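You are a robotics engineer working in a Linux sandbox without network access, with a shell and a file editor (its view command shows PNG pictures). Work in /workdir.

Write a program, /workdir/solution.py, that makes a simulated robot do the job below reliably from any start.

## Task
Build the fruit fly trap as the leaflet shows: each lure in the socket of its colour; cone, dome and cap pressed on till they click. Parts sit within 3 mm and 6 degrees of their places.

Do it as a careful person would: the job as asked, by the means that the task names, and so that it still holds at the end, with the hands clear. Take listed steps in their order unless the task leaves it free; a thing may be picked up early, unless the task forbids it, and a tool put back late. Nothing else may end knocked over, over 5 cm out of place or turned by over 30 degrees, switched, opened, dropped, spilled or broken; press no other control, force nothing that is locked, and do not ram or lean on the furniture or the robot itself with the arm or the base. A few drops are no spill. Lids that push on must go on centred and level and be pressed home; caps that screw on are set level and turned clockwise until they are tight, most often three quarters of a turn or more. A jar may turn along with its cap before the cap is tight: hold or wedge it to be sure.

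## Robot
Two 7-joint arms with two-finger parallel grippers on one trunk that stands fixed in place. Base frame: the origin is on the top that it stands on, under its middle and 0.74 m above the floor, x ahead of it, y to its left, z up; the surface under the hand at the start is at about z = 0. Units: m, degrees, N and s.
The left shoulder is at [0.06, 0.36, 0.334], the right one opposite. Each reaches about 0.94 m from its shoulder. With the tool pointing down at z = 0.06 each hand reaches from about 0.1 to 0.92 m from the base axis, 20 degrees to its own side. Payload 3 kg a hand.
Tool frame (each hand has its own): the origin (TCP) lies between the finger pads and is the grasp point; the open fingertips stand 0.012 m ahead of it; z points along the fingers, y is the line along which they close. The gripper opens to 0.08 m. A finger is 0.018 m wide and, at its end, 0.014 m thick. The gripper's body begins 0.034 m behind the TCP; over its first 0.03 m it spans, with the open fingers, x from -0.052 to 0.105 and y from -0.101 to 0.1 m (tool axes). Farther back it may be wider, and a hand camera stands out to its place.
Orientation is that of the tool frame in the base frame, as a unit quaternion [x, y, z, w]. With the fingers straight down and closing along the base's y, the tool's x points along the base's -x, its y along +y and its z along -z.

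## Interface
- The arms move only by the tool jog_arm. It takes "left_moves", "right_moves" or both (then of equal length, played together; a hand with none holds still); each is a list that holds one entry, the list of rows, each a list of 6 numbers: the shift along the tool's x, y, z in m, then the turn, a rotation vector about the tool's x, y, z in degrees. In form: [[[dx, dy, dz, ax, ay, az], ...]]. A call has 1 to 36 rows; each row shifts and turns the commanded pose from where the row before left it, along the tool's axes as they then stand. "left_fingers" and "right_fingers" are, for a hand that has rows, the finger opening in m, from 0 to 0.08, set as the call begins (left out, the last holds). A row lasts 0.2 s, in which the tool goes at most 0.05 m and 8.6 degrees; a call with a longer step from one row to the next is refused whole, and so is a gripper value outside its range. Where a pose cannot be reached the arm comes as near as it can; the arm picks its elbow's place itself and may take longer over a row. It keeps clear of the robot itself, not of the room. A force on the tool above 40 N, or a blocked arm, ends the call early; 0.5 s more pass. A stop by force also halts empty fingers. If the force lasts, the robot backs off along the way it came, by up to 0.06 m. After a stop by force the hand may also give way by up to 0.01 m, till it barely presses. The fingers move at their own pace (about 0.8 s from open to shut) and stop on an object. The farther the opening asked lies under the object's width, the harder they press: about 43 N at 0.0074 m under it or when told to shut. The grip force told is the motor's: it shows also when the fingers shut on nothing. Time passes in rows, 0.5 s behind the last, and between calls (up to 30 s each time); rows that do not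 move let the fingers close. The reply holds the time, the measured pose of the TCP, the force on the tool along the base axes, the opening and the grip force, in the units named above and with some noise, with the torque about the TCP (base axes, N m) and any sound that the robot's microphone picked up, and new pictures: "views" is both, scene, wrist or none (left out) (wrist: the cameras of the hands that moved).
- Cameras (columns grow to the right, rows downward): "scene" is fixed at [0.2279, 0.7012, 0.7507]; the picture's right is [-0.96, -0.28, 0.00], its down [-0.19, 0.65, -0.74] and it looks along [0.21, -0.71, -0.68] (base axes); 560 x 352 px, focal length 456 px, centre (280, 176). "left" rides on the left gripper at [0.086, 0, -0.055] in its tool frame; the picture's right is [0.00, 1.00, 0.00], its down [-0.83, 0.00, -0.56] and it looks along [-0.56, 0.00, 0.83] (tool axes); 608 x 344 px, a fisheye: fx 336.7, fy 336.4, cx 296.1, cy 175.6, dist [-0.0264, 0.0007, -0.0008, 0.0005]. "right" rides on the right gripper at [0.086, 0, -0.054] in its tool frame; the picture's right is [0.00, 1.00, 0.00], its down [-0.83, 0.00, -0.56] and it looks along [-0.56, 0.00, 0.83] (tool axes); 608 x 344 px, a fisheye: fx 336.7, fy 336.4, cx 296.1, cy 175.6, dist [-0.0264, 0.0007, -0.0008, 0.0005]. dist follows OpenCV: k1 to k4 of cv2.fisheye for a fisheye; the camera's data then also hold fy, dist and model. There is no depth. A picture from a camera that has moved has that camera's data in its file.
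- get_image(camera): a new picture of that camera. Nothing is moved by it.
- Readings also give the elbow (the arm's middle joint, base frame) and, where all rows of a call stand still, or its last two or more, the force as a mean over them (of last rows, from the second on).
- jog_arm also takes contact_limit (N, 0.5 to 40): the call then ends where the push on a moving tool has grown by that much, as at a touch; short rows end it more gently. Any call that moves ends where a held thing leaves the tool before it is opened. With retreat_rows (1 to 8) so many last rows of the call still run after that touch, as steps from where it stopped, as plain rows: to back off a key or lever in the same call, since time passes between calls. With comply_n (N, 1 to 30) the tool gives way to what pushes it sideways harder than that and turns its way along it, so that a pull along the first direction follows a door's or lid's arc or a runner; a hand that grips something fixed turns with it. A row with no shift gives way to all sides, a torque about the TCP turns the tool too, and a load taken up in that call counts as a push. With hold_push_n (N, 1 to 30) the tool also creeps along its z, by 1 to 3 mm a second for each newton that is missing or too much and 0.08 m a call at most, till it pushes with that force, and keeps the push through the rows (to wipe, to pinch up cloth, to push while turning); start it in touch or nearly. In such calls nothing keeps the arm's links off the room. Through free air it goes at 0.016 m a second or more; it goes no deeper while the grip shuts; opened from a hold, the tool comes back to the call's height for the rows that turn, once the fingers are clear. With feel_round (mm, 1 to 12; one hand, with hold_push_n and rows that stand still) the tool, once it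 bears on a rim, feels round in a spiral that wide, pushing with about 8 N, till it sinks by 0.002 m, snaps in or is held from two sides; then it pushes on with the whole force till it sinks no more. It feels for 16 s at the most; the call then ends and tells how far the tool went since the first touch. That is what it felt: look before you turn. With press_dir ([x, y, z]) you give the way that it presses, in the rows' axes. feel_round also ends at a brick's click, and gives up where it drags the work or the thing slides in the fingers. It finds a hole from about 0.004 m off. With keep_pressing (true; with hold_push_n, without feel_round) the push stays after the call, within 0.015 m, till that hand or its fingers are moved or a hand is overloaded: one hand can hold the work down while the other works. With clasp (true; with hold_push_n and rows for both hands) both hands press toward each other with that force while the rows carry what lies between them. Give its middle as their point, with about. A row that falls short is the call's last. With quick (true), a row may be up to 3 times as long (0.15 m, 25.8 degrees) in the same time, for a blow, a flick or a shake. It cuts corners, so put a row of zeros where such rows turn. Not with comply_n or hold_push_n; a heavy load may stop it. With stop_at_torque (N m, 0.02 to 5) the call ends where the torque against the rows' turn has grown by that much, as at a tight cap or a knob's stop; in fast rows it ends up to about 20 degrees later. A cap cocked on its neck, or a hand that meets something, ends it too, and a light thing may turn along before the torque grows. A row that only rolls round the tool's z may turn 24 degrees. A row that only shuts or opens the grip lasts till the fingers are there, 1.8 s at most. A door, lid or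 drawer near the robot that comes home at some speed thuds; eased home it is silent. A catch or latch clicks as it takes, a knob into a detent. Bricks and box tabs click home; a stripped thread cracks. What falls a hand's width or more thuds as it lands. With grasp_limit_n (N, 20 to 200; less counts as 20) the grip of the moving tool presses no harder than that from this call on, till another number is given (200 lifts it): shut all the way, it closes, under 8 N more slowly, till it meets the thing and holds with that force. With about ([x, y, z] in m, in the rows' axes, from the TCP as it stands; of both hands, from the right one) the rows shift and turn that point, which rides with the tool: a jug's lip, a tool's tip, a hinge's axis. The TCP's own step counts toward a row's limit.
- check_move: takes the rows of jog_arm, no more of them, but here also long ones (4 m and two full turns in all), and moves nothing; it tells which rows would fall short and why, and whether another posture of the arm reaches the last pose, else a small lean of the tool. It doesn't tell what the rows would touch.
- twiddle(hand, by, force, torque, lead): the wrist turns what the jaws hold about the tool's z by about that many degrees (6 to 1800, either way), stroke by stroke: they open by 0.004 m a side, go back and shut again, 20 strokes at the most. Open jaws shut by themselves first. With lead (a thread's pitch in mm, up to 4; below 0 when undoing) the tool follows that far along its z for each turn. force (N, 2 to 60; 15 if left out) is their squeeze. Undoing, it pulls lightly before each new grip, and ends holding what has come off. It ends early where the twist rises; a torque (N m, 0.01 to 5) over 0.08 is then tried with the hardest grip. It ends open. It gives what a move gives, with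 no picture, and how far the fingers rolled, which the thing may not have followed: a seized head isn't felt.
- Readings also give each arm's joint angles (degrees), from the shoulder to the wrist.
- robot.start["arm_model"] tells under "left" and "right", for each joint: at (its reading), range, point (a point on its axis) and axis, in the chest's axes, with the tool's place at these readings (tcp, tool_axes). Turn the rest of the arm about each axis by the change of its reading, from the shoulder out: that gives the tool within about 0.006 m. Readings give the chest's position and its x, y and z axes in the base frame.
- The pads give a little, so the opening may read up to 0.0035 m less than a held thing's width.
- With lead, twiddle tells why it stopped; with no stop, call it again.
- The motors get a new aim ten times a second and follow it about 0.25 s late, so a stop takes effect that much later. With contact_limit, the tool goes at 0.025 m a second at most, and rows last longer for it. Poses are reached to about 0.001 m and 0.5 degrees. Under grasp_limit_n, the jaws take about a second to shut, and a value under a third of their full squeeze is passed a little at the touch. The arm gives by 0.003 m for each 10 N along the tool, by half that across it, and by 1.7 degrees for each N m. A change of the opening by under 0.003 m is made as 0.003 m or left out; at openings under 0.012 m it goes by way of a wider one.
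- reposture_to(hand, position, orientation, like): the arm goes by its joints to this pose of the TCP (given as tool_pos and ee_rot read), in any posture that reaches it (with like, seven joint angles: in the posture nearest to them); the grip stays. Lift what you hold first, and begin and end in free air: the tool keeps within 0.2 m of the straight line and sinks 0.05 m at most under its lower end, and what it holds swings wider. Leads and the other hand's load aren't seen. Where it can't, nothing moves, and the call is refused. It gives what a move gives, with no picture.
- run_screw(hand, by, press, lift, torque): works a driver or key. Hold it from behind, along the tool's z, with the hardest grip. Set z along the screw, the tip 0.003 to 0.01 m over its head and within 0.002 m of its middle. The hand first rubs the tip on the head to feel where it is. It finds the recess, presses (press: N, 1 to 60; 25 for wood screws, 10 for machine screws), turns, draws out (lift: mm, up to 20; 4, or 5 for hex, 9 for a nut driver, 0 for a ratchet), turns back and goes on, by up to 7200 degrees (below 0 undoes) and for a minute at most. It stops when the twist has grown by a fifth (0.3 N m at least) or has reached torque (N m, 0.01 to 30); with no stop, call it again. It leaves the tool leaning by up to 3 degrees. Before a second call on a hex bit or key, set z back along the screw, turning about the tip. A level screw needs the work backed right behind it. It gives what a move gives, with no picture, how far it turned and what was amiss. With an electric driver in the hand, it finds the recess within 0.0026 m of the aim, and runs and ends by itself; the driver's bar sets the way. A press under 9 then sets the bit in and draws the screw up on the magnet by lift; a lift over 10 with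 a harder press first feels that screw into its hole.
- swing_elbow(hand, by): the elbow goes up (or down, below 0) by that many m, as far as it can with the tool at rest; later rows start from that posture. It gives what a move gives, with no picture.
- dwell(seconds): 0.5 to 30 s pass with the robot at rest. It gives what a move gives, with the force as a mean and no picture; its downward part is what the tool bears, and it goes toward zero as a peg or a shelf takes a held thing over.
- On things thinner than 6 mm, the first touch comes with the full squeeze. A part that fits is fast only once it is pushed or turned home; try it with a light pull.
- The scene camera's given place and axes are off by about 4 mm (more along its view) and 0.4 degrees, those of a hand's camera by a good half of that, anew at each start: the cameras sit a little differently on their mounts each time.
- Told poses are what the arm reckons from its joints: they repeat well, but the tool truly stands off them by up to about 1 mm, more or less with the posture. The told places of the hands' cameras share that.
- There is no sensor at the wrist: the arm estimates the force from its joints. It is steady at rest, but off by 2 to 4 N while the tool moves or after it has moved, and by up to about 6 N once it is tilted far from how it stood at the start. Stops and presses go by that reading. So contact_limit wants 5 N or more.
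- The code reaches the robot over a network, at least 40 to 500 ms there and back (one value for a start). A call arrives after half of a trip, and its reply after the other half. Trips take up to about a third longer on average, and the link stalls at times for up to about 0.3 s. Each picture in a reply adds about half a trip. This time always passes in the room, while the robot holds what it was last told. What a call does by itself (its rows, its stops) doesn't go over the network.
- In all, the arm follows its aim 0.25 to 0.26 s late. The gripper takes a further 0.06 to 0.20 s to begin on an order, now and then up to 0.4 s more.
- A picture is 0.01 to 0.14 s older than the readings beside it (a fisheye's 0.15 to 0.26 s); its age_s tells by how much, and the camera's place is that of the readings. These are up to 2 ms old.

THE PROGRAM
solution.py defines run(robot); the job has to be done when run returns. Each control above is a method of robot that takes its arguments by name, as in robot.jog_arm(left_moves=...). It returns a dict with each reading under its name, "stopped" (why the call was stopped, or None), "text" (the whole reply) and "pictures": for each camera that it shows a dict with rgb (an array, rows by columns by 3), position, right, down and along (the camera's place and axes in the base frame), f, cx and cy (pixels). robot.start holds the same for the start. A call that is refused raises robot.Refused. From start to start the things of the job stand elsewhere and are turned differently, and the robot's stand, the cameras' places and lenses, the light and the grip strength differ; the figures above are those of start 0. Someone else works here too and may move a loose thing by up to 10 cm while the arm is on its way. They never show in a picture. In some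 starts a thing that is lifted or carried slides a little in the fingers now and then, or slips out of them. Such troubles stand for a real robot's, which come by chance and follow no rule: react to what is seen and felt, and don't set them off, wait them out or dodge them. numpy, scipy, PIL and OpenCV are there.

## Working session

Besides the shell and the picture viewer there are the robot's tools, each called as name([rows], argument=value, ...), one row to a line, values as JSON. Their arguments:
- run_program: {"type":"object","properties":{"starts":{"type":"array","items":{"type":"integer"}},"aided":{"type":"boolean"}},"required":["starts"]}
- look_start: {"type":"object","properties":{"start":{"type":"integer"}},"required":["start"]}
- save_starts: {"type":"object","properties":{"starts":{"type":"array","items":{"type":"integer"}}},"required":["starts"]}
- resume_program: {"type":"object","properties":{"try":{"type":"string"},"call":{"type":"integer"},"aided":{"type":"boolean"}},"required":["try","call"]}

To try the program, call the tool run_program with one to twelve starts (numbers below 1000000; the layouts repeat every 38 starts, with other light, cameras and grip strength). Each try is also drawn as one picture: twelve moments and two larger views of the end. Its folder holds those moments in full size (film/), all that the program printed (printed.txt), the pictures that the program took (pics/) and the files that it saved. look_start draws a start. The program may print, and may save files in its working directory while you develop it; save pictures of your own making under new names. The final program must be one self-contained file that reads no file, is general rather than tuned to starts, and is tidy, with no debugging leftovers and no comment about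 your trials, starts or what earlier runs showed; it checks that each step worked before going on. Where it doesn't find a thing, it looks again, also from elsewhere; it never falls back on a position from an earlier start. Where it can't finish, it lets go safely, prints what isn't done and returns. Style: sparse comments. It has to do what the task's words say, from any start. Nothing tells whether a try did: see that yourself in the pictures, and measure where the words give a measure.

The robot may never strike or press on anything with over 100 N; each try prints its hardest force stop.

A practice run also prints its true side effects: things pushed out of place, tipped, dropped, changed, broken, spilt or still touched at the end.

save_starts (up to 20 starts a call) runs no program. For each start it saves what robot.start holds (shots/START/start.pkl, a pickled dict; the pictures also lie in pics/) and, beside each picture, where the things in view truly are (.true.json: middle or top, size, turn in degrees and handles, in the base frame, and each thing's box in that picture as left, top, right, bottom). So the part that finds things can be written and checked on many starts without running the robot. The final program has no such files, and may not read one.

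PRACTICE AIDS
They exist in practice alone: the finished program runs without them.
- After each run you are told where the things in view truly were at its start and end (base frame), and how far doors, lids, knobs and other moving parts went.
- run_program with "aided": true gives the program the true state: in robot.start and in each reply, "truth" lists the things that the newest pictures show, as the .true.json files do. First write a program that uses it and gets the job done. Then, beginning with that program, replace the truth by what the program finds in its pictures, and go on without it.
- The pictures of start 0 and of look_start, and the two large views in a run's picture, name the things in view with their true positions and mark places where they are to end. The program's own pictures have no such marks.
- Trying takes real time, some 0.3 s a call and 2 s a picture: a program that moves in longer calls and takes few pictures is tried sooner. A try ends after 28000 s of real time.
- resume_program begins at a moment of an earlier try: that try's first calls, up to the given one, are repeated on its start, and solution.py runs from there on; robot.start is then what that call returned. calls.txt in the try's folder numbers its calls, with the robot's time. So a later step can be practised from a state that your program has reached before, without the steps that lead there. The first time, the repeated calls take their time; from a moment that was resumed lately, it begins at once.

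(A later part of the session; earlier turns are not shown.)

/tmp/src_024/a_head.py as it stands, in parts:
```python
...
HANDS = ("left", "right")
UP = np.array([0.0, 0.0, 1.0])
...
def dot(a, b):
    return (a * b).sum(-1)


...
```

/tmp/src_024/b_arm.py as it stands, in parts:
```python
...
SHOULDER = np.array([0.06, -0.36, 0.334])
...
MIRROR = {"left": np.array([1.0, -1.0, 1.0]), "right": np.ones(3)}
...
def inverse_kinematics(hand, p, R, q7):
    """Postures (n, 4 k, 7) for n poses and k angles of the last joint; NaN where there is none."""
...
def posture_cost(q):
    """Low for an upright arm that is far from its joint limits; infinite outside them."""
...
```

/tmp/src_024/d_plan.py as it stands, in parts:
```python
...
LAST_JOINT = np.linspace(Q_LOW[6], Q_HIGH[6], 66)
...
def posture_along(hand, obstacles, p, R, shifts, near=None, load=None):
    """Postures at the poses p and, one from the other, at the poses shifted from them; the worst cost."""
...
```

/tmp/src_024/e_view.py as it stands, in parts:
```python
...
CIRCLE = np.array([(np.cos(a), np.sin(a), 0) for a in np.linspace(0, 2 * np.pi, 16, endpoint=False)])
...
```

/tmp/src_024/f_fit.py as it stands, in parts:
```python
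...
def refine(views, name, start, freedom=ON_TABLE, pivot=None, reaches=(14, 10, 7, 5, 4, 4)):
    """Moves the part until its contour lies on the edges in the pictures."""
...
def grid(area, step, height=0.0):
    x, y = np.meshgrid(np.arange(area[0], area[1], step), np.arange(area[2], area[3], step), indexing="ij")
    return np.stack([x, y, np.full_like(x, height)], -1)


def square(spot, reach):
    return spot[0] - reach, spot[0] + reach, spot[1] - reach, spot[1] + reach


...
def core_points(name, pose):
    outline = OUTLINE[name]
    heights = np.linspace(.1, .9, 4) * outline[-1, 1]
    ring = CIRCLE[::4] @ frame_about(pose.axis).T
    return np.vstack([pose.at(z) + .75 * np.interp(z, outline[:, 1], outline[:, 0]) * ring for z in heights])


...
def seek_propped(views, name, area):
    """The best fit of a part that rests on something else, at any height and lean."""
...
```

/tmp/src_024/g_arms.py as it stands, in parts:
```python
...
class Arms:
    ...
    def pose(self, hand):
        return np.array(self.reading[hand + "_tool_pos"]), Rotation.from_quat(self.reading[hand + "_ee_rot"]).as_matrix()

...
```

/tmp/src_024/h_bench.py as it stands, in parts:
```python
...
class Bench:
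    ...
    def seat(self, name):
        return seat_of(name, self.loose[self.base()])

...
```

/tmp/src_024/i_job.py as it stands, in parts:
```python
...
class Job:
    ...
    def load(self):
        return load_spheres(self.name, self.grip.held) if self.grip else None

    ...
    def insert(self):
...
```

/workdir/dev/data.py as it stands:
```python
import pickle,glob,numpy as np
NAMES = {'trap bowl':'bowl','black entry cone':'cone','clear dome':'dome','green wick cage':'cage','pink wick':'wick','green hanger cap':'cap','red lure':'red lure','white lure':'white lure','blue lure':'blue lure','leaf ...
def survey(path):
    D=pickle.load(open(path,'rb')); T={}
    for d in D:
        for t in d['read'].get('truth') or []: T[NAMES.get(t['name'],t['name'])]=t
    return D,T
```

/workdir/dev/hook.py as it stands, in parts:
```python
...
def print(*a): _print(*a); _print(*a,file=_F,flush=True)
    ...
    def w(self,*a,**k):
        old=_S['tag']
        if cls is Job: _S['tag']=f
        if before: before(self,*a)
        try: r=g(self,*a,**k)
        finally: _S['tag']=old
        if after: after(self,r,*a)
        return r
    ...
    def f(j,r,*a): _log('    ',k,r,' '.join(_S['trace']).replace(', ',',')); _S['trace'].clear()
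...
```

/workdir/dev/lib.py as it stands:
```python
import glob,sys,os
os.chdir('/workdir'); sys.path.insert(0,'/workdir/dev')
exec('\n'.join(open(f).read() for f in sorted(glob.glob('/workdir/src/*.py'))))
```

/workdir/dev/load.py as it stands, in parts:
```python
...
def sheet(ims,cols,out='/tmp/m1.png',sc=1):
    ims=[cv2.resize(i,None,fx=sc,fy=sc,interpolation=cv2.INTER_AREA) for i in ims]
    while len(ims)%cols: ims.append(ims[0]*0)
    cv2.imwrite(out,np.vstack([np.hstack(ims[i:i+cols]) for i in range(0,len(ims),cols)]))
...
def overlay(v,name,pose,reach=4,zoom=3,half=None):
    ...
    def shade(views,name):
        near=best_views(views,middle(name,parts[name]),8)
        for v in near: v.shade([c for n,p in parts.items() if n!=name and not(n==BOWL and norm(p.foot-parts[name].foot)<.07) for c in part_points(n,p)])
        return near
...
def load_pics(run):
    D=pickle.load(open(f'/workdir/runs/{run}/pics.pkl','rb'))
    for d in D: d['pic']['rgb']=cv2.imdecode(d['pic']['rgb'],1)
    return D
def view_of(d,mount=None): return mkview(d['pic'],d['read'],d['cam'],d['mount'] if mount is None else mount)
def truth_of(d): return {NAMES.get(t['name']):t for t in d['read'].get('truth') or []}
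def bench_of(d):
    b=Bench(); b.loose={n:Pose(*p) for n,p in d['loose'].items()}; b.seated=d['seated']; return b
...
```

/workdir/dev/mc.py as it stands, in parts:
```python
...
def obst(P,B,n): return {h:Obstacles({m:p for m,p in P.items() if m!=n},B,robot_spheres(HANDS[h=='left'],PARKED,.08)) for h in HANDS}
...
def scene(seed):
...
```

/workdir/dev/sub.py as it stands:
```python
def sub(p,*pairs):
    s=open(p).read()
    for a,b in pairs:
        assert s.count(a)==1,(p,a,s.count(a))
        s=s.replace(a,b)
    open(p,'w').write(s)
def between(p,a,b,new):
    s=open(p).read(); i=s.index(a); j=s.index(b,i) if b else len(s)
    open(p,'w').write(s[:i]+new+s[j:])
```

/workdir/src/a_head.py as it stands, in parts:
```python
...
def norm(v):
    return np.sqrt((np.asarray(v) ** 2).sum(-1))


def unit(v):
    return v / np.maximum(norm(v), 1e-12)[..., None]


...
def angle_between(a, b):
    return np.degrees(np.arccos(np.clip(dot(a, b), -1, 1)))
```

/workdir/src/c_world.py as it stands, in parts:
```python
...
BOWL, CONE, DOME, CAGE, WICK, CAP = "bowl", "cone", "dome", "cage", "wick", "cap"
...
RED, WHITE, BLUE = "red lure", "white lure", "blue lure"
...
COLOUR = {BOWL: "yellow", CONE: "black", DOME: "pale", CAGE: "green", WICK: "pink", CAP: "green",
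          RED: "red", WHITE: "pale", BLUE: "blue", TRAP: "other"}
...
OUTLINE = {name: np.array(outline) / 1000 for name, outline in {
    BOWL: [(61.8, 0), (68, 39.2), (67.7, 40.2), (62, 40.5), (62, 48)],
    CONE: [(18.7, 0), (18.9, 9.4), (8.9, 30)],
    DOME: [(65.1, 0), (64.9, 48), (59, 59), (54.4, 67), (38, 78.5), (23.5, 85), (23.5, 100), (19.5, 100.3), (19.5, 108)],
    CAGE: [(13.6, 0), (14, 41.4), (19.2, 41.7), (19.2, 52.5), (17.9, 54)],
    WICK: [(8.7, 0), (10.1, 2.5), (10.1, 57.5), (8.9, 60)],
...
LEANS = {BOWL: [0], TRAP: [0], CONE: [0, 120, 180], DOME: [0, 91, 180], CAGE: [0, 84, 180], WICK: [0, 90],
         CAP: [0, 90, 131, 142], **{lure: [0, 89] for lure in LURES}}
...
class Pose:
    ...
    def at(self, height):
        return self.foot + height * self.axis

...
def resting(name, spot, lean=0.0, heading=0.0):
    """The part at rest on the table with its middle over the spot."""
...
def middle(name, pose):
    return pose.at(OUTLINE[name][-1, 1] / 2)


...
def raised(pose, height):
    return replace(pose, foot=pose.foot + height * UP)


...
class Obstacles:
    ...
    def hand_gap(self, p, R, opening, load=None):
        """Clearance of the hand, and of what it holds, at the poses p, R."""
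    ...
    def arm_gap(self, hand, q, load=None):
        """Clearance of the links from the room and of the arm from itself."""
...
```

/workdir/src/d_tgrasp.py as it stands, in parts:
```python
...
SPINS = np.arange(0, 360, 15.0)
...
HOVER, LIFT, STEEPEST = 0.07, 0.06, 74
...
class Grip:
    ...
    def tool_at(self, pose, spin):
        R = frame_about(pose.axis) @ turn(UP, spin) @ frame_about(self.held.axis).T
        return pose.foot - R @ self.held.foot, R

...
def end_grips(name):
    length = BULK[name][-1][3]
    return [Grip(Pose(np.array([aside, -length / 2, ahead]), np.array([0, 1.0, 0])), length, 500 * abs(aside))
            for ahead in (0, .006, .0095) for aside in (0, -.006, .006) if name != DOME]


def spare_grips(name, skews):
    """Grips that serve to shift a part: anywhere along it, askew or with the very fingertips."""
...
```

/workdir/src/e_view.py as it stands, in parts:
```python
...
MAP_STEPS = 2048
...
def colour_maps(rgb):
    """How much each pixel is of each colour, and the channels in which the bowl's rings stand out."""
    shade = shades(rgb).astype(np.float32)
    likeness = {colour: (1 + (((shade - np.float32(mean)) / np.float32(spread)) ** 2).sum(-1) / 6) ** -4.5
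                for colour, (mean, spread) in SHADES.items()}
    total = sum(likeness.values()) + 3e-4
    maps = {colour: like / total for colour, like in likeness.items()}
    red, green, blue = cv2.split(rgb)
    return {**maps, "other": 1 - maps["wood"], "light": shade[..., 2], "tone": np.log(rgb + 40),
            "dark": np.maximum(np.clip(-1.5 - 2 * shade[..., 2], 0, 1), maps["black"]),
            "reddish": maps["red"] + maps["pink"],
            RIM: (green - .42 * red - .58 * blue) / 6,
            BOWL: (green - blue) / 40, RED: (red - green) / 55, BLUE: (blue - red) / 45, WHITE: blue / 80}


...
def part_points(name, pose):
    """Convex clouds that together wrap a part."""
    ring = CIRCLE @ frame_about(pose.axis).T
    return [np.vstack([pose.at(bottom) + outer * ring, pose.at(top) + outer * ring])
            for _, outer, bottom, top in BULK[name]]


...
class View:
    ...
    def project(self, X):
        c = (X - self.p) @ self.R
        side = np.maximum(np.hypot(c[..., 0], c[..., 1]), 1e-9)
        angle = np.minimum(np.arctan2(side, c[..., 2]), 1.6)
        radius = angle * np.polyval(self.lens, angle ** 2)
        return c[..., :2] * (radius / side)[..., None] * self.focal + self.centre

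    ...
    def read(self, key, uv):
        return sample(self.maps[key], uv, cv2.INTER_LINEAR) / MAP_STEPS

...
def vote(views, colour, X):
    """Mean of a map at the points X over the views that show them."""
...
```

```bash
cd /workdir && cat > dev/t21.py <<'E'
import sys; A=sys.argv[1:]; __name__='x'
exec(open('/workdir/dev/mc.py').read())
for seed in map(int,A):
    s,name,P,B,bowl=scene(seed); pose=P[name]; ob=obst(P,B,name); m=middle(name,pose)
    base=min((SHOULDER*MIRROR[h]*[1,1,0] for h in HANDS),key=lambda b:norm(b-m))
    print(seed,name,m.round(3),pose.axis.round(2),'r base %.3f'%norm((m-base)[:2]),'ang to radial %.0f'%angle_between(pose.axis,unit((m-base)*[1,1,0])),'near',[(n,round(norm((p.foot-m)[:2]),3)) for n,p in P.items() if n!=name and norm((p.foot-m)[:2])<.17])
    for skews in ([0],[-25,25],[-50,50]):
        ch=spare_grips(name,skews)+end_grips(name)*(0 in skews)
        opts=[(g,p,R) for g in ch for p,R in zip(*g.tool_at(pose,SPINS)) if angle_between(R[:,2],-UP)<75]
        p=np.array([o[1] for o in opts]); R=np.array([o[2] for o in opts]); w=np.minimum(.08,np.array([o[0].width for o in opts])+.005)
        low=p[:,2]-np.abs(R[:,2])@[.009,.01,.012]-np.abs(R[:,2,1])*w/2
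        k=low>0; p,R,w=p[k],R[k],w[k]
        out=[]
        for h in HANDS:
            g0=np.zeros(len(p)); g1=g0.copy()
            for x in set(w):
                r=w==x; back=-R[r,:,2]
                G=[ob[h].hand_gap(p[r]+sh,R[r],x) for sh in (0,.02*back,.045*back,HOVER*back,.03*UP,LIFT*UP)]
                g0[r]=np.min(G[:4],0); g1[r]=np.min(G,0)
            ok=g1>.002; txt='%s best gap %.1f/%.1f n %d'%(h[0],g0.max()*1000,g1.max()*1000,ok.sum())
            if ok.any():
                Q=inverse_kinematics(h,p[ok],R[ok],LAST_JOINT); c=posture_cost(Q); f=np.isfinite(c)
                txt+=' ik %d'%f.any(1).sum()
                if f.any():
                    q=Q[f][::max(1,f.sum()//3000)]; txt+=' armgap %.1f'%(ob[h].arm_gap(h,q).max()*1000)
                    ch_,cost=posture_along(h,ob[h],p[ok],R[ok],[-HOVER*R[ok,:,2],LIFT*UP]); txt+=' chain %d'%np.isfinite(cost).sum()
            out.append(txt)
        print('   ',skews,len(p),' | '.join(out))
E
export OMP_NUM_THREADS=1 OPENBLAS_NUM_THREADS=1; python dev/t21.py 55 280 65 106 211 226 250 261
```

```text
55 blue lure [0.541 0.117 0.008] [ 0.98 -0.18  0.02] r base 0.539 ang to radial 16 near []
    [0] 116 l best gap -5.0/-5.0 n 0 | r best gap -5.0/-5.0 n 0
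    [-25, 25] 148 l best gap -7.9/-7.9 n 0 | r best gap -7.9/-7.9 n 0
    [-50, 50] 84 l best gap -5.0/-5.0 n 0 | r best gap -5.0/-5.0 n 0
280 red lure [0.552 0.135 0.008] [-0.17 -0.99  0.02] r base 0.541 ang to radial 75 near []
    [0] 116 l best gap -0.4/-0.4 n 0 | r best gap -0.4/-0.4 n 0
    [-25, 25] 148 l best gap -8.6/-8.6 n 0 | r best gap -8.6/-8.6 n 0
    [-50, 50] 84 l best gap -5.0/-5.0 n 0 | r best gap -5.0/-5.0 n 0
65 blue lure [0.147 0.427 0.008] [ 0.64 -0.76  0.02] r base 0.110 ang to radial 87 near []
    [0] 116 l best gap -6.3/-6.3 n 0 | r best gap -6.3/-6.3 n 0
    [-25, 25] 148 l best gap -17.0/-17.0 n 0 | r best gap -17.0/-17.0 n 0
    [-50, 50] 84 l best gap -18.8/-18.8 n 0 | r best gap -18.8/-18.8 n 0
106 red lure [0.163 0.391 0.008] [-0.89  0.45  0.02] r base 0.107 ang to radial 137 near [('white lure', np.float64(0.105))]
    [0] 116 l best gap -10.4/-10.4 n 0 | r best gap -10.4/-10.4 n 0
    [-25, 25] 148 l best gap 1.8/1.8 n 0 | r best gap 1.8/1.8 n 0
    [-50, 50] 84 l best gap -13.8/-13.8 n 0 | r best gap -13.8/-13.8 n 0
211 red lure [0.131 0.306 0.008] [0.66 0.75 0.02] r base 0.090 ang to radial 86 near [('blue lure', np.float64(0.121))]
    [0] 116 l best gap -14.0/-14.0 n 0 | r best gap -14.0/-14.0 n 0
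    [-25, 25] 148 l best gap -21.0/-21.0 n 0 | r best gap -21.0/-21.0 n 0
    [-50, 50] 84 l best gap -21.0/-21.0 n 0 | r best gap -21.0/-21.0 n 0
226 cage [ 0.021 -0.072  0.018] [-0.99 -0.    0.1 ] r base 0.291 ang to radial 83 near [('wick', np.float64(0.155))]
    [0] 347 l best gap 0.2/0.2 n 0 | r best gap 0.2/0.2 n 0
    [-25, 25] 524 l best gap -11.1/-11.1 n 0 | r best gap -11.1/-11.1 n 0
    [-50, 50] 524 l best gap 1.9/1.9 n 0 | r best gap 1.9/1.9 n 0
250 wick [ 0.138 -0.297  0.01 ] [-0.75  0.66  0.  ] r base 0.100 ang to radial 100 near [('cap', np.float64(0.155))]
    [0] 158 l best gap -6.3/-6.3 n 0 | r best gap -6.3/-6.3 n 0
    [-25, 25] 144 l best gap -20.0/-20.0 n 0 | r best gap -20.0/-20.0 n 0
    [-50, 50] 128 l best gap -18.5/-18.5 n 0 | r best gap -18.5/-18.5 n 0
261 blue lure [0.121 0.43  0.008] [-0.88  0.48  0.02] r base 0.093 ang to radial 102 near []
    [0] 116 l best gap -13.0/-13.0 n 0 | r best gap -13.0/-13.0 n 0
    [-25, 25] 148 l best gap -16.5/-16.5 n 0 | r best gap -16.5/-16.5 n 0
    [-50, 50] 84 l best gap -21.0/-21.0 n 0 | r best gap -21.0/-21.0 n 0
```

```bash
cd /workdir && cat > dev/t22.py <<'E'
exec(open('/workdir/dev/load.py').read())
import time
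def floor_seek(views,name,bowl,shade):
    radius,height=OUTLINE[name].max(0); step=.004
    points=grid(square(bowl.foot,.06),step,.019)
    blobs=gaussian_filter(vote(views,COLOUR[name],points),.5*radius/step)
    spot=points[np.unravel_index(blobs.argmax(),blobs.shape)]
    shifts=grid(square((0,0),.012),.003).reshape(-1,3); res=[]
    for lean in LEANS[name]:
        for heading in np.arange(0,360,22.5) if lean%180 else [0]:
            pose=raised(resting(name,spot,lean,heading),.004)
            cover=vote(views,COLOUR[name],core_points(name,pose)+shifts[:,None]).mean(1)
            pose.foot+=shifts[cover>cover.max()-.02].mean(0)
            f=refine(views,name,pose); res.append((f.score,cover.max(),f.pose))
    return sorted(res,key=lambda r:-r[0])
def wall(bowl,eye):
    ring=np.vstack([CIRCLE,CIRCLE[:1]]); out=[]
    for a,b in zip(ring,ring[1:]):
        if dot(a+b,(eye-bowl.foot))>.12: out.append(np.array([bowl.at(z)+r*e for e in (a,b) for r,z in ((.06,0),(.06,.048),(.068,.04))]))
    return out
ims=[]
for run,name in (('023_start5',CONE),('023_start9',CONE),('023_start36',CONE),('023_start37',RED)):
    D=[d for d in load_pics(run) if d['tag']=='search']
    log=open(f'/workdir/runs/{run}/log.txt').read(); n0=int([l for l in log.split('\n') if 'CHAOS' in l][-1][1:].split()[0])
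    D=[d for d in D if d['n']>n0][:5]; t=truth_of(D[0]).get(name); b=bench_of(D[-1]); bowl=b.loose[BOWL]
    V=[view_of(d) for d in D]; print(run,t['centre'],t['tilt'],t['yaw'])
    for mode in (0,1,2):
        for v in V: v.shade([] if mode==0 else wall(bowl,v.p)+([] if mode==1 else part_points(BOWL,bowl)[2:]+[c for n in b.seated for c in part_points(n,b.seat(n))]))
        for k in sorted({3,len(V)}):
            if name==CONE:
                res=floor_seek(V[:k],name,bowl,mode); seen=[]
                for sc,cv,p in res:
                    if all(angle_between(p.axis,q.axis)>20 for _,q in seen): seen.append((sc,p))
                print('  mode',mode,k,' | '.join('%.2f %s e%s'%(sc,p.axis.round(2),((middle(name,p)-t['centre'])*1000).round()) for sc,p in seen[:3]))
                best=res[0][2]
            else:
                f=seek_propped(V[:k],name,square(bowl.foot,.12)); print('  mode',mode,k,'%.2f'%f.score,f.pose.axis.round(2),((middle(name,f.pose)-t['centre'])*1000).round()); best=f.pose
    ims+=[overlay(v,name,best) for v in (V+V)[:5]]
sheet(ims,5)
E
python dev/t22.py
```

```text
023_start5 [0.238, -0.027, 0.019] 119 -10.0
  mode 0 3 0.47 [ 0.16 -0.85 -0.5 ] e[1. 1. 0.] | 0.45 [-0.25 -0.83 -0.5 ] e[-3.  1.  0.] | 0.42 [ 0.59  0.64 -0.5 ] e[2. 5. 0.]
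  mode 0 5 0.52 [ 0.15 -0.85 -0.5 ] e[0. 1. 0.] | 0.41 [ 0.56  0.66 -0.5 ] e[2. 5. 0.] | 0.41 [-0.79  0.36 -0.5 ] e[-3.  5.  0.]
  mode 1 3 0.48 [ 0.13 -0.86 -0.5 ] e[1. 0. 0.] | 0.46 [-0.28 -0.82 -0.5 ] e[-3.  1.  0.] | 0.43 [ 0.67  0.55 -0.5 ] e[2. 6. 0.]
  mode 1 5 0.53 [ 0.15 -0.85 -0.5 ] e[0. 0. 0.] | 0.41 [-0.78  0.37 -0.5 ] e[-3.  4.  0.] | 0.41 [ 0.51  0.7  -0.5 ] e[2. 5. 0.]
  mode 2 3 0.49 [-0.27 -0.82 -0.5 ] e[-3.  2.  0.] | 0.48 [ 0.16 -0.85 -0.5 ] e[1. 1. 0.] | 0.45 [ 0.  0. -1.] e[ 0. 12.  0.]
  mode 2 5 0.55 [ 0.16 -0.85 -0.5 ] e[0. 0. 0.] | 0.44 [ 0.59  0.64 -0.5 ] e[2. 6. 0.] | 0.44 [-0.78  0.39 -0.5 ] e[-3.  4.  0.]
023_start9 [0.195, 0.004, 0.019] 119 162.0
  mode 0 3 0.57 [ 0.  0. -1.] e[5. 8. 0.] | 0.56 [-0.21 -0.84 -0.5 ] e[ 4. -2.  0.] | 0.52 [ 0.14 -0.85 -0.5 ] e[6. 0. 0.]
  mode 1 3 0.56 [-0.23 -0.83 -0.5 ] e[ 4. -2.  0.] | 0.56 [ 0. -0. -1.] e[6. 8. 0.] | 0.51 [ 0.37 -0.78 -0.5 ] e[ 9. -0.  0.]
  mode 2 3 0.55 [ 0. -0. -1.] e[6. 8. 0.] | 0.54 [-0.21 -0.84 -0.5 ] e[ 4. -2.  0.] | 0.50 [ 0.22 -0.84 -0.5 ] e[7. 1. 0.]
023_start36 [0.305, 0.196, 0.019] 180 96.0
  mode 0 3 0.52 [-0.54 -0.68 -0.5 ] e[-3. -8.  0.] | 0.47 [-0.14 -0.85 -0.5 ] e[ 1. -9.  0.] | 0.47 [ 0.71 -0.5  -0.5 ] e[ 5. -6.  0.]
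  mode 1 3 0.51 [-0.53 -0.68 -0.5 ] e[-3. -8.  0.] | 0.47 [-0.14 -0.85 -0.5 ] e[ 1. -9.  0.] | 0.47 [ 0.7  -0.51 -0.5 ] e[ 5. -6.  0.]
  mode 2 3 0.56 [-0.6  -0.62 -0.5 ] e[-2. -7.  0.] | 0.50 [-0.13 -0.86 -0.5 ] e[ 1. -8.  0.] | 0.49 [ 0.67 -0.55 -0.5 ] e[ 4. -7.  0.]
023_start37 [0.199, -0.048, 0.024] 113 -40.0
  mode 0 3 0.71 [0.56 0.72 0.41] [-0. -0.  1.]
  mode 0 5 0.75 [-0.56 -0.72 -0.41] [-1. -1. -0.]
  mode 1 3 0.71 [-0.57 -0.72 -0.41] [-0. -0.  0.]
  mode 1 5 0.75 [-0.56 -0.72 -0.41] [-1. -0. -0.]
  mode 2 3 0.81 [0.57 0.71 0.4 ] [-1. -1.  0.]
  mode 2 5 0.81 [-0.57 -0.72 -0.4 ] [-1. -0. -0.]
```

View /tmp/m1.png

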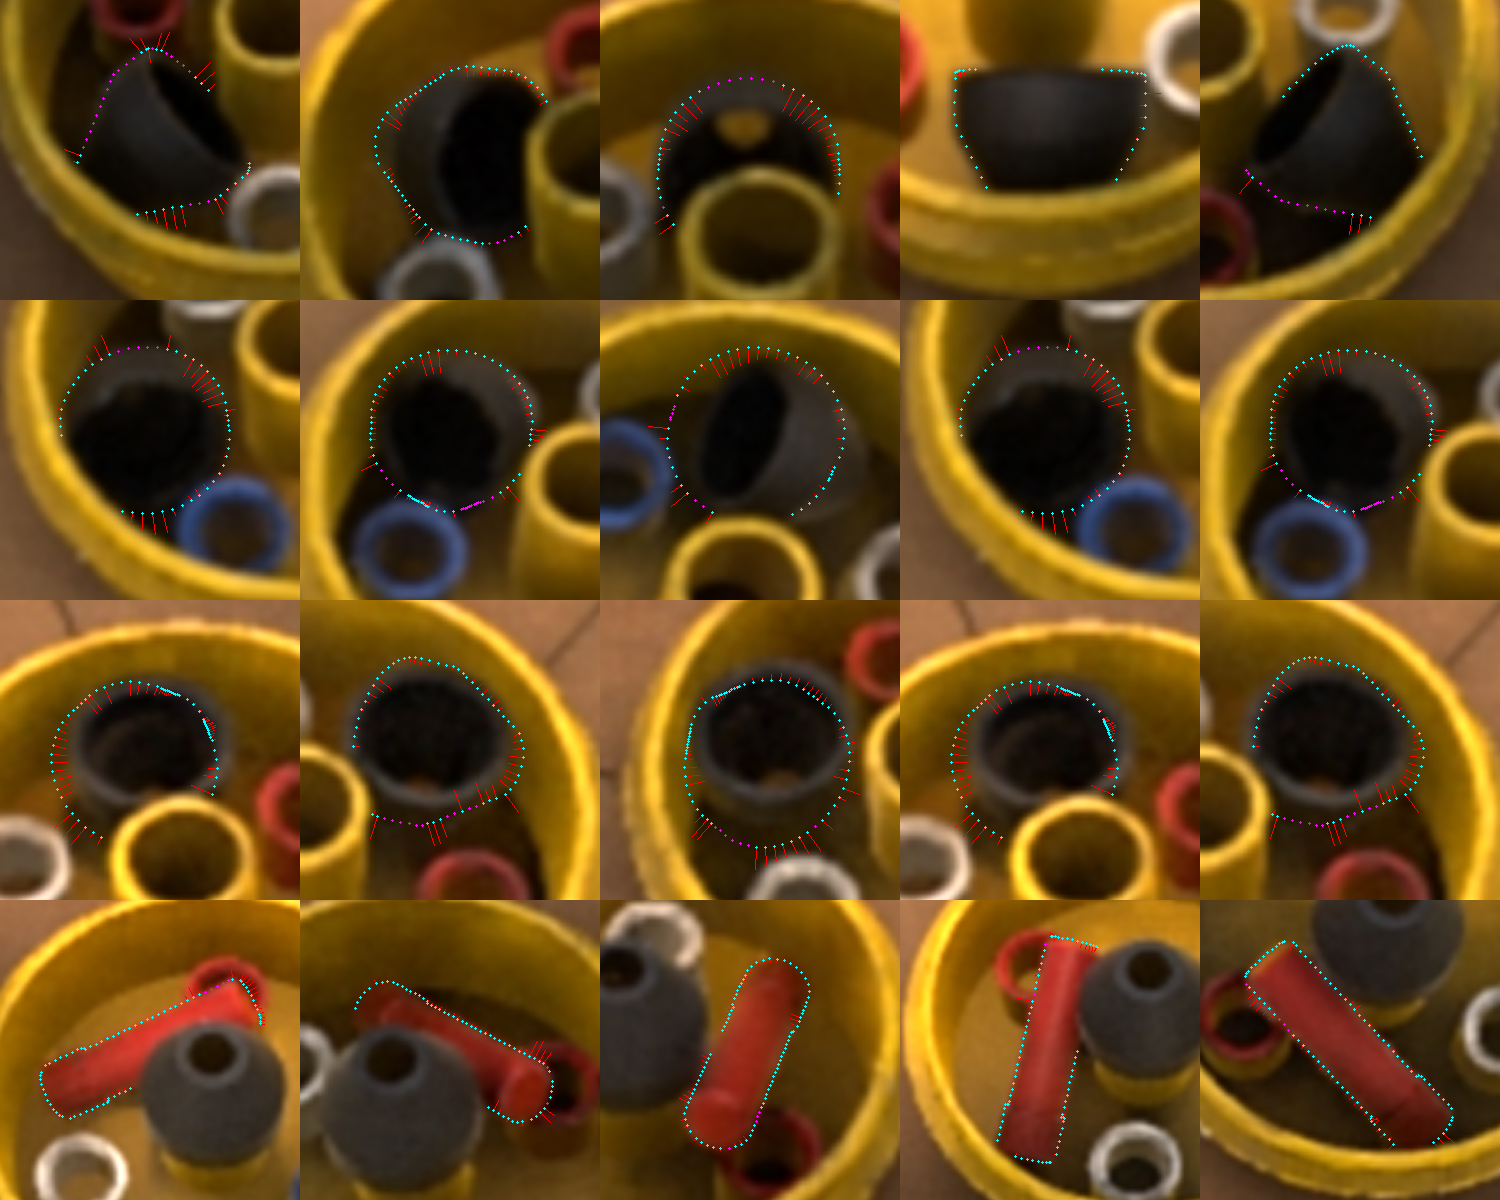

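```bash
cd /workdir && cat > dev/t23.py <<'E'
exec(open('/workdir/dev/load.py').read())
ims=[]
for run,name in (('023_start5',CONE),('023_start9',CONE),('023_start36',CONE)):
    D=[d for d in load_pics(run) if d['tag']=='search']
    log=open(f'/workdir/runs/{run}/log.txt').read(); n0=int([l for l in log.split('\n') if 'CHAOS' in l][-1][1:].split()[0])
    D=[d for d in D if d['n']>n0][:2]; t=truth_of(D[0]).get(name)
    for d in D:
        v=view_of(d); c=v.project(np.array(t['centre'])); z=2.2; A=np.array([[z,0,100-z*c[0]],[0,z,100-z*c[1]]])
        w=lambda im:cv2.warpAffine(np.clip(im,0,255).astype(np.uint8),A,(200,200),flags=cv2.INTER_LINEAR)
        g=lambda m:w(np.dstack([m*255]*3))
        rgb=v.rgb; r,gg,b=cv2.split(rgb); M=lambda k:v.maps[k]/MAP_STEPS
        sat=(r-b)/(r+gg+b+12)
        ims+=[w(rgb[:,:,::-1]*1.8),g(M('dark')),g(M('black')),g(M('yellow')),g(np.clip(1.5-sat/.14,0,1)),g(np.clip(1.6-(r-b)/14,0,1)),g(np.clip(1.5-sat/.14,0,1)*np.clip(-2*M('light'),0,1))]
sheet(ims,7)
E
python dev/t23.py
```

```text
(no output)
```

View /tmp/m1.png

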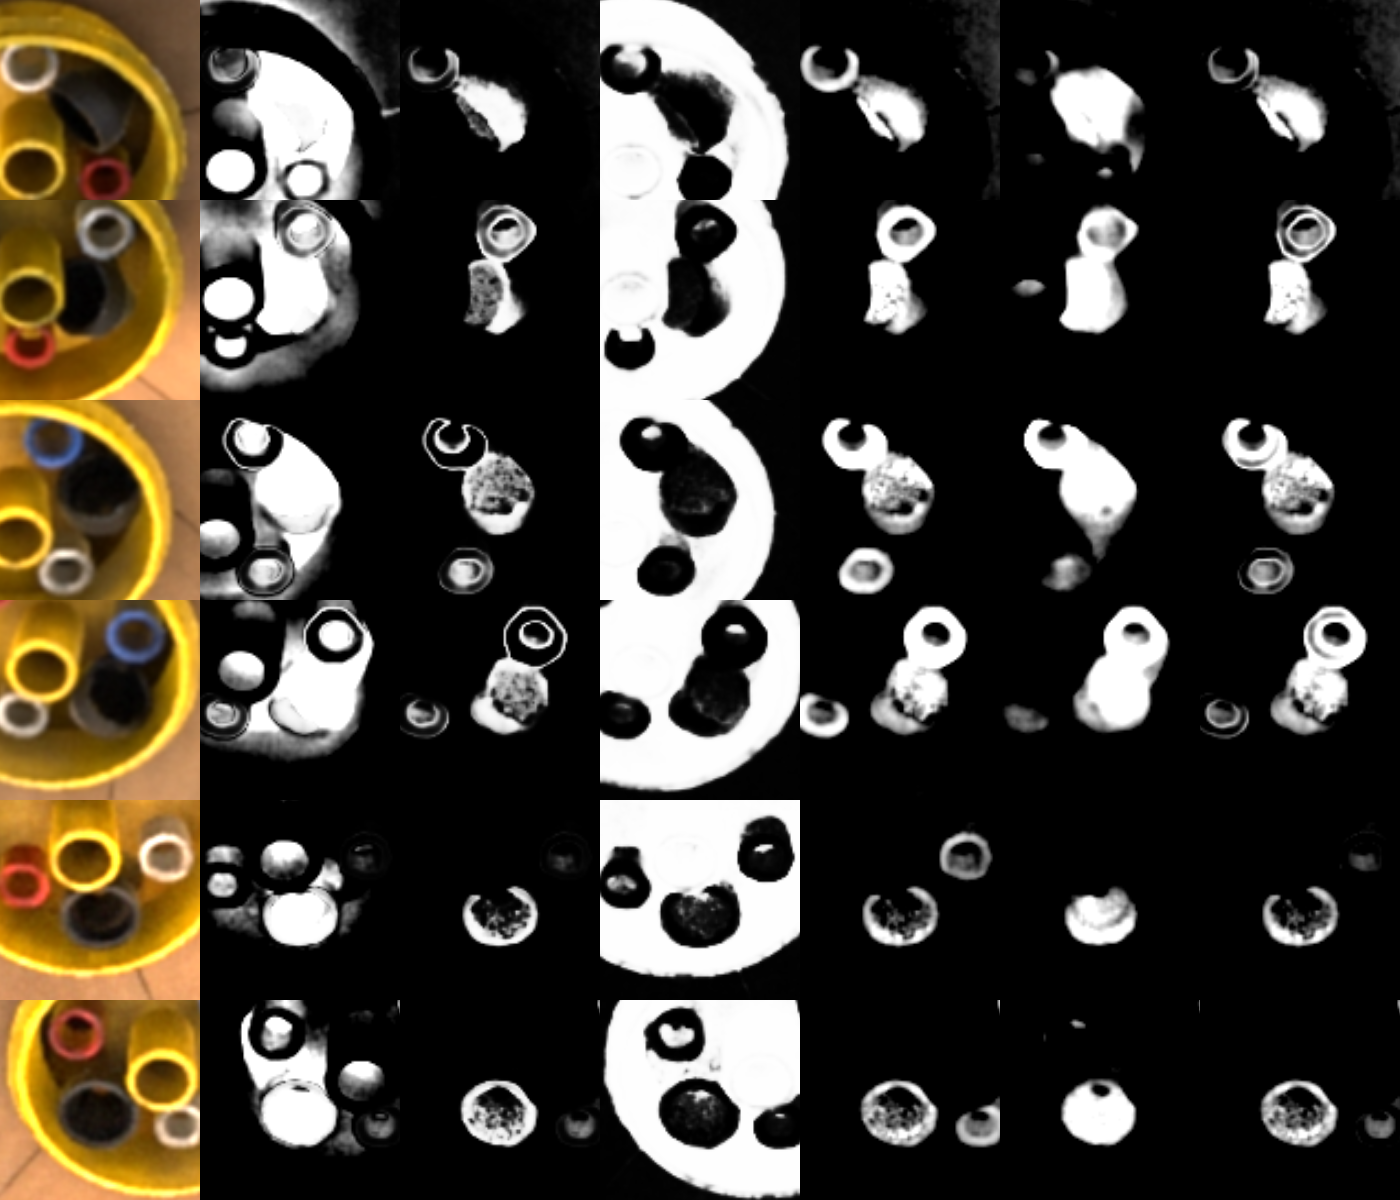

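```bash
cd /workdir && python - <<'E'
import sys; sys.path.insert(0,'dev')
from sub import *
sub('src/e_view.py',('''"dark": np.maximum(np.clip(-1.5 - 2 * shade[..., 2], 0, 1), maps["black"]),''','''"dark": np.maximum(np.clip(-1.5 - 2 * shade[..., 2], 0, 1) - maps["yellow"], maps["black"]),'''))
E
python dev/t22.py | grep -v "mode 1"; grep -l "CHAOS cone\|cone left" runs/*/log.txt; grep -n "cone" runs/023_start9/log.txt | grep "seek\|pick\|confirm\|set_down\|held" | cut -c1-160 | head -50
```

```text
023_start5 [0.238, -0.027, 0.019] 119 -10.0
  mode 0 3 0.61 [ 0.21 -0.84 -0.5 ] e[ 1. -1.  0.] | 0.58 [-0.24 -0.83 -0.5 ] e[-3.  0.  0.] | 0.51 [ 0.32  0.81 -0.5 ] e[2. 5. 0.]
  mode 0 5 0.66 [ 0.18 -0.85 -0.5 ] e[0. 0. 0.] | 0.45 [-0.8   0.34 -0.5 ] e[-3.  4.  0.] | 0.45 [ 0.51  0.7  -0.5 ] e[2. 5. 0.]
  mode 2 3 0.70 [ 0.24 -0.83 -0.5 ] e[ 2. -0.  0.] | 0.67 [-0.28 -0.82 -0.5 ] e[-3.  1.  0.] | 0.63 [ 0.  0. -1.] e[ 0. 11.  0.]
  mode 2 5 0.72 [ 0.18 -0.85 -0.5 ] e[0. 0. 0.] | 0.53 [ 0.  0. -1.] e[-0. 10.  0.] | 0.49 [ 0.38  0.78 -0.5 ] e[2. 5. 0.]
023_start9 [0.195, 0.004, 0.019] 119 162.0
  mode 0 3 0.78 [-0.48 -0.72 -0.5 ] e[ 0. -2.  0.] | 0.72 [ 0. -0. -1.] e[5. 7. 0.] | 0.70 [-0.11 -0.86 -0.5 ] e[ 3. -3.  0.]
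  mode 2 3 0.78 [-0.48 -0.72 -0.5 ] e[ 0. -2.  0.] | 0.69 [ 0. -0. -1.] e[5. 7. 0.] | 0.69 [-0.11 -0.86 -0.5 ] e[ 3. -3.  0.]
023_start36 [0.305, 0.196, 0.019] 180 96.0
  mode 0 3 0.53 [-0.38 -0.78 -0.5 ] e[-1. -9.  0.] | 0.48 [ 0.31 -0.81 -0.5 ] e[  2. -10.   0.] | 0.48 [-0.67 -0.55 -0.5 ] e[-1. -9.  0.]
  mode 2 3 0.55 [-0.37 -0.78 -0.5 ] e[-1. -9.  0.] | 0.49 [ 0.31 -0.81 -0.5 ] e[  2. -10.   0.] | 0.44 [-0.81 -0.31 -0.5 ] e[-1. -8.  0.]
023_start37 [0.199, -0.048, 0.024] 113 -40.0
  mode 0 3 0.71 [0.56 0.72 0.41] [-0. -0.  1.]
  mode 0 5 0.75 [-0.56 -0.72 -0.41] [-1. -1. -0.]
  mode 2 3 0.81 [0.57 0.71 0.4 ] [-1. -1.  0.]
  mode 2 5 0.81 [-0.57 -0.72 -0.4 ] [-1. -0. -0.]
runs/011_start1/log.txt
runs/011_start6/log.txt
runs/016_start6/log.txt
runs/016_start7/log.txt
runs/020_start13/log.txt
runs/020_start16/log.txt
runs/020_start17/log.txt
runs/021_start23/log.txt
runs/021_start25/log.txt
runs/021_start6/log.txt
runs/022_start27/log.txt
runs/022_start33/log.txt
runs/022_start34/log.txt
runs/023_start13/log.txt
runs/023_start36/log.txt
runs/023_start37/log.txt
runs/023_start5/log.txt
runs/023_start9/log.txt
runs/024_start44/log.txt
runs/024_start45/log.txt
2:[32 71] === pick cone right pitch 0 cost 0.2 lean 0 at [0.41  0.125 0.015]
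3:[35 93]   confirm cone True 0.79 [0.4109 0.1247 0.    ] err [0.9, 0.7, 0.0] tilt 0/0.0
9:[48 116]    seek cone 2 0.69 [0.288 0.129 0.023] [-0.41  0.76 -0.5 ] err [-4.6, 5.7, -1.8] tilt 176/120.0
10:[48 116] === pick cone right pitch 96 cost 6.5 lean 120 at [0.281 0.141 0.015]
11:[50 126]    seek cone 1 0.44 [0.281 0.133 0.023] [ 0.83 -0.23 -0.5 ] err [8.0, -5.8, -1.8] tilt 176/120.0
12:[50 126]   confirm cone True 0.31 [0.29   0.128  0.0227] err [-2.1, 4.5, -1.8] tilt 176/120.0
15:[64 154]    seek cone 1 0.60 [0.338 0.016 0.023] [-0.57  0.65 -0.5 ] err [0.4, 7.8, 0.2] tilt 118/120.0
16:[64 154]   confirm cone True 0.54 [0.338  0.016  0.0227] err [0.4, 7.8, 0.2] tilt 118/120.0
17:[64 154] === pick cone left pitch 96 cost 2.5 lean 120 at [0.329 0.026 0.015]
18:[70 172]    seek cone 1 0.59 [0.32  0.029 0.023] [ 0.86 -0.09 -0.5 ] err [3.7, 9.2, 0.2] tilt 118/120.0
19:[70 172]   confirm cone True 0.27 [0.3197 0.0285 0.0227] err [3.7, 9.2, 0.2] tilt 118/120.0
20:[70 172] === pick cone right pitch -120 cost 0.3 lean 120 at [0.333 0.027 0.015]
21:[76 190]    seek cone 1 0.70 [0.335 0.03  0.023] [-0.35 -0.79 -0.5 ] err [1.1, 0.1, 0.2] tilt 118/120.0
22:[76 190]   confirm cone True 0.26 [0.3354 0.03   0.0227] err [1.1, 0.1, 0.2] tilt 118/120.0
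28:[94 229] === pick cone right pitch -144 cost 0.5 lean 120 at [0.33  0.018 0.015]
29:[99 247]    seek cone 1 0.78 [0.335 0.028 0.023] [-0.57 -0.65 -0.5 ] err [-2.2, 0.6, 0.2] tilt 118/120.0
30:[99 247]   confirm cone True 0.45 [0.3342 0.029  0.0227] err [0.3, -1.0, 0.2] tilt 118/120.0
33:[113 274]    seek cone 1 0.73 [ 0.493 -0.383  0.023] [-0.82  0.29 -0.5 ] err [0.0, 0.3, 0.2] tilt 118/120.0
34:[113 274]   confirm cone True 0.28 [ 0.4933 -0.3829  0.0227] err [-0.3, -0.6, 0.2] tilt 118/120.0
35:[113 274] === pick cone right pitch 96 cost 2.5 lean 120 at [ 0.481 -0.38   0.015]
36:[116 287]    seek cone 1 0.84 [ 0.495 -0.382  0.023] [-0.83  0.25 -0.5 ] err [1.8, 0.4, 0.2] tilt 118/120.0
37:[116 287]   confirm cone True 0.31 [ 0.4953 -0.3822  0.0227] err [1.8, 0.4, 0.2] tilt 118/120.0
40:[130 313]    seek cone 1 0.83 [ 0.499 -0.373  0.   ] [0. 0. 1.] err [0.0, -0.2, 0.0] tilt 0/0.0
41:[130 313]   confirm cone True 0.83 [ 0.499  -0.3732  0.    ] err [0.0, -0.2, 0.0] tilt 0/0.0
42:[130 313] === pick cone right pitch 0 cost 0.2 lean 0 at [ 0.499 -0.373  0.015]
43:[133 319]   confirm cone True 0.85 [ 0.5003 -0.3735  0.    ] err [1.3, -0.5, 0.0] tilt 0/0.0
50:[153 352]    seek cone 2 0.00 [0. 0. 0.] [0. 0. 1.] err [-195.0, -4.0, -4.0] tilt 119/0.0
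51:[156 362]    seek cone 3 0.00 [0. 0. 0.] [0. 0. 1.] err [-195.0, -4.0, -4.0] tilt 119/0.0
```

```bash
cd /workdir && cat dev/t7.py; ls dev; cat > dev/t24.py <<'E'
exec(open('/workdir/dev/load.py').read())
ims=[]
for run in ('023_start9','020_start17','023_start36'):
    for d in load_pics(run):
        t=truth_of(d).get(CONE)
        if t and t['tilt']>90 and d['name']!=None and not d['held'] and len(ims)<24:
            v=view_of(d); c=v.project(np.array(t['centre']))
            if not((c>20).all() and (c<v.size-20).all()): continue
            z=norm(np.array(t['centre'])-v.p)/.1*1.1; A=np.array([[z,0,100-z*c[0]],[0,z,100-z*c[1]]])
            w=lambda im:cv2.warpAffine(np.clip(im,0,255).astype(np.uint8),A,(200,200),flags=cv2.INTER_LINEAR)
            a=w(v.rgb[:,:,::-1]*1.8); cv2.putText(a,'%s %d t%d'%(run[-2:],d['n'],t['tilt']),(2,12),0,.4,(255,255,255))
            ims.append(np.hstack([a,w(np.dstack([v.maps['dark']/MAP_STEPS*255]*3))]))
sheet(ims,4)
E
python dev/t24.py
```

```text
exec(open('/workdir/dev/load.py').read())
run=sys.argv[1]; ns=list(map(int,sys.argv[2:]))
D=load_pics(run)
ims=[np.clip(d['pic']['rgb'][:,:,::-1]*1.2,0,255).astype(np.uint8) for d in D if d['n'] in ns]
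sheet(ims,3)
bak
base.py
cam.py
chaos.py
col.py
col2.py
cover.py
data.py
exp1.py
exp2.py
exp3.py
exp4.py
exp5.py
exp6.py
exp7.py
exp8.py
exp9.py
hook.py
kin.py
lib.py
load.py
mc.py
mc2.py
mont.py
plot.py
pm.py
shape.py
shape2.py
sub.py
sum.py
sv.py
t.py
t10.py
t11.py
t12.py
t13.py
t14.py
t15.py
t16.py
t2.py
t20.py
t21.py
t22.py
t23.py
t3.py
t4.py
t5.py
t6.py
t7.py
t8.py
t9.py
tab2.py
tplan.py
truth.py
tsurvey.py
```

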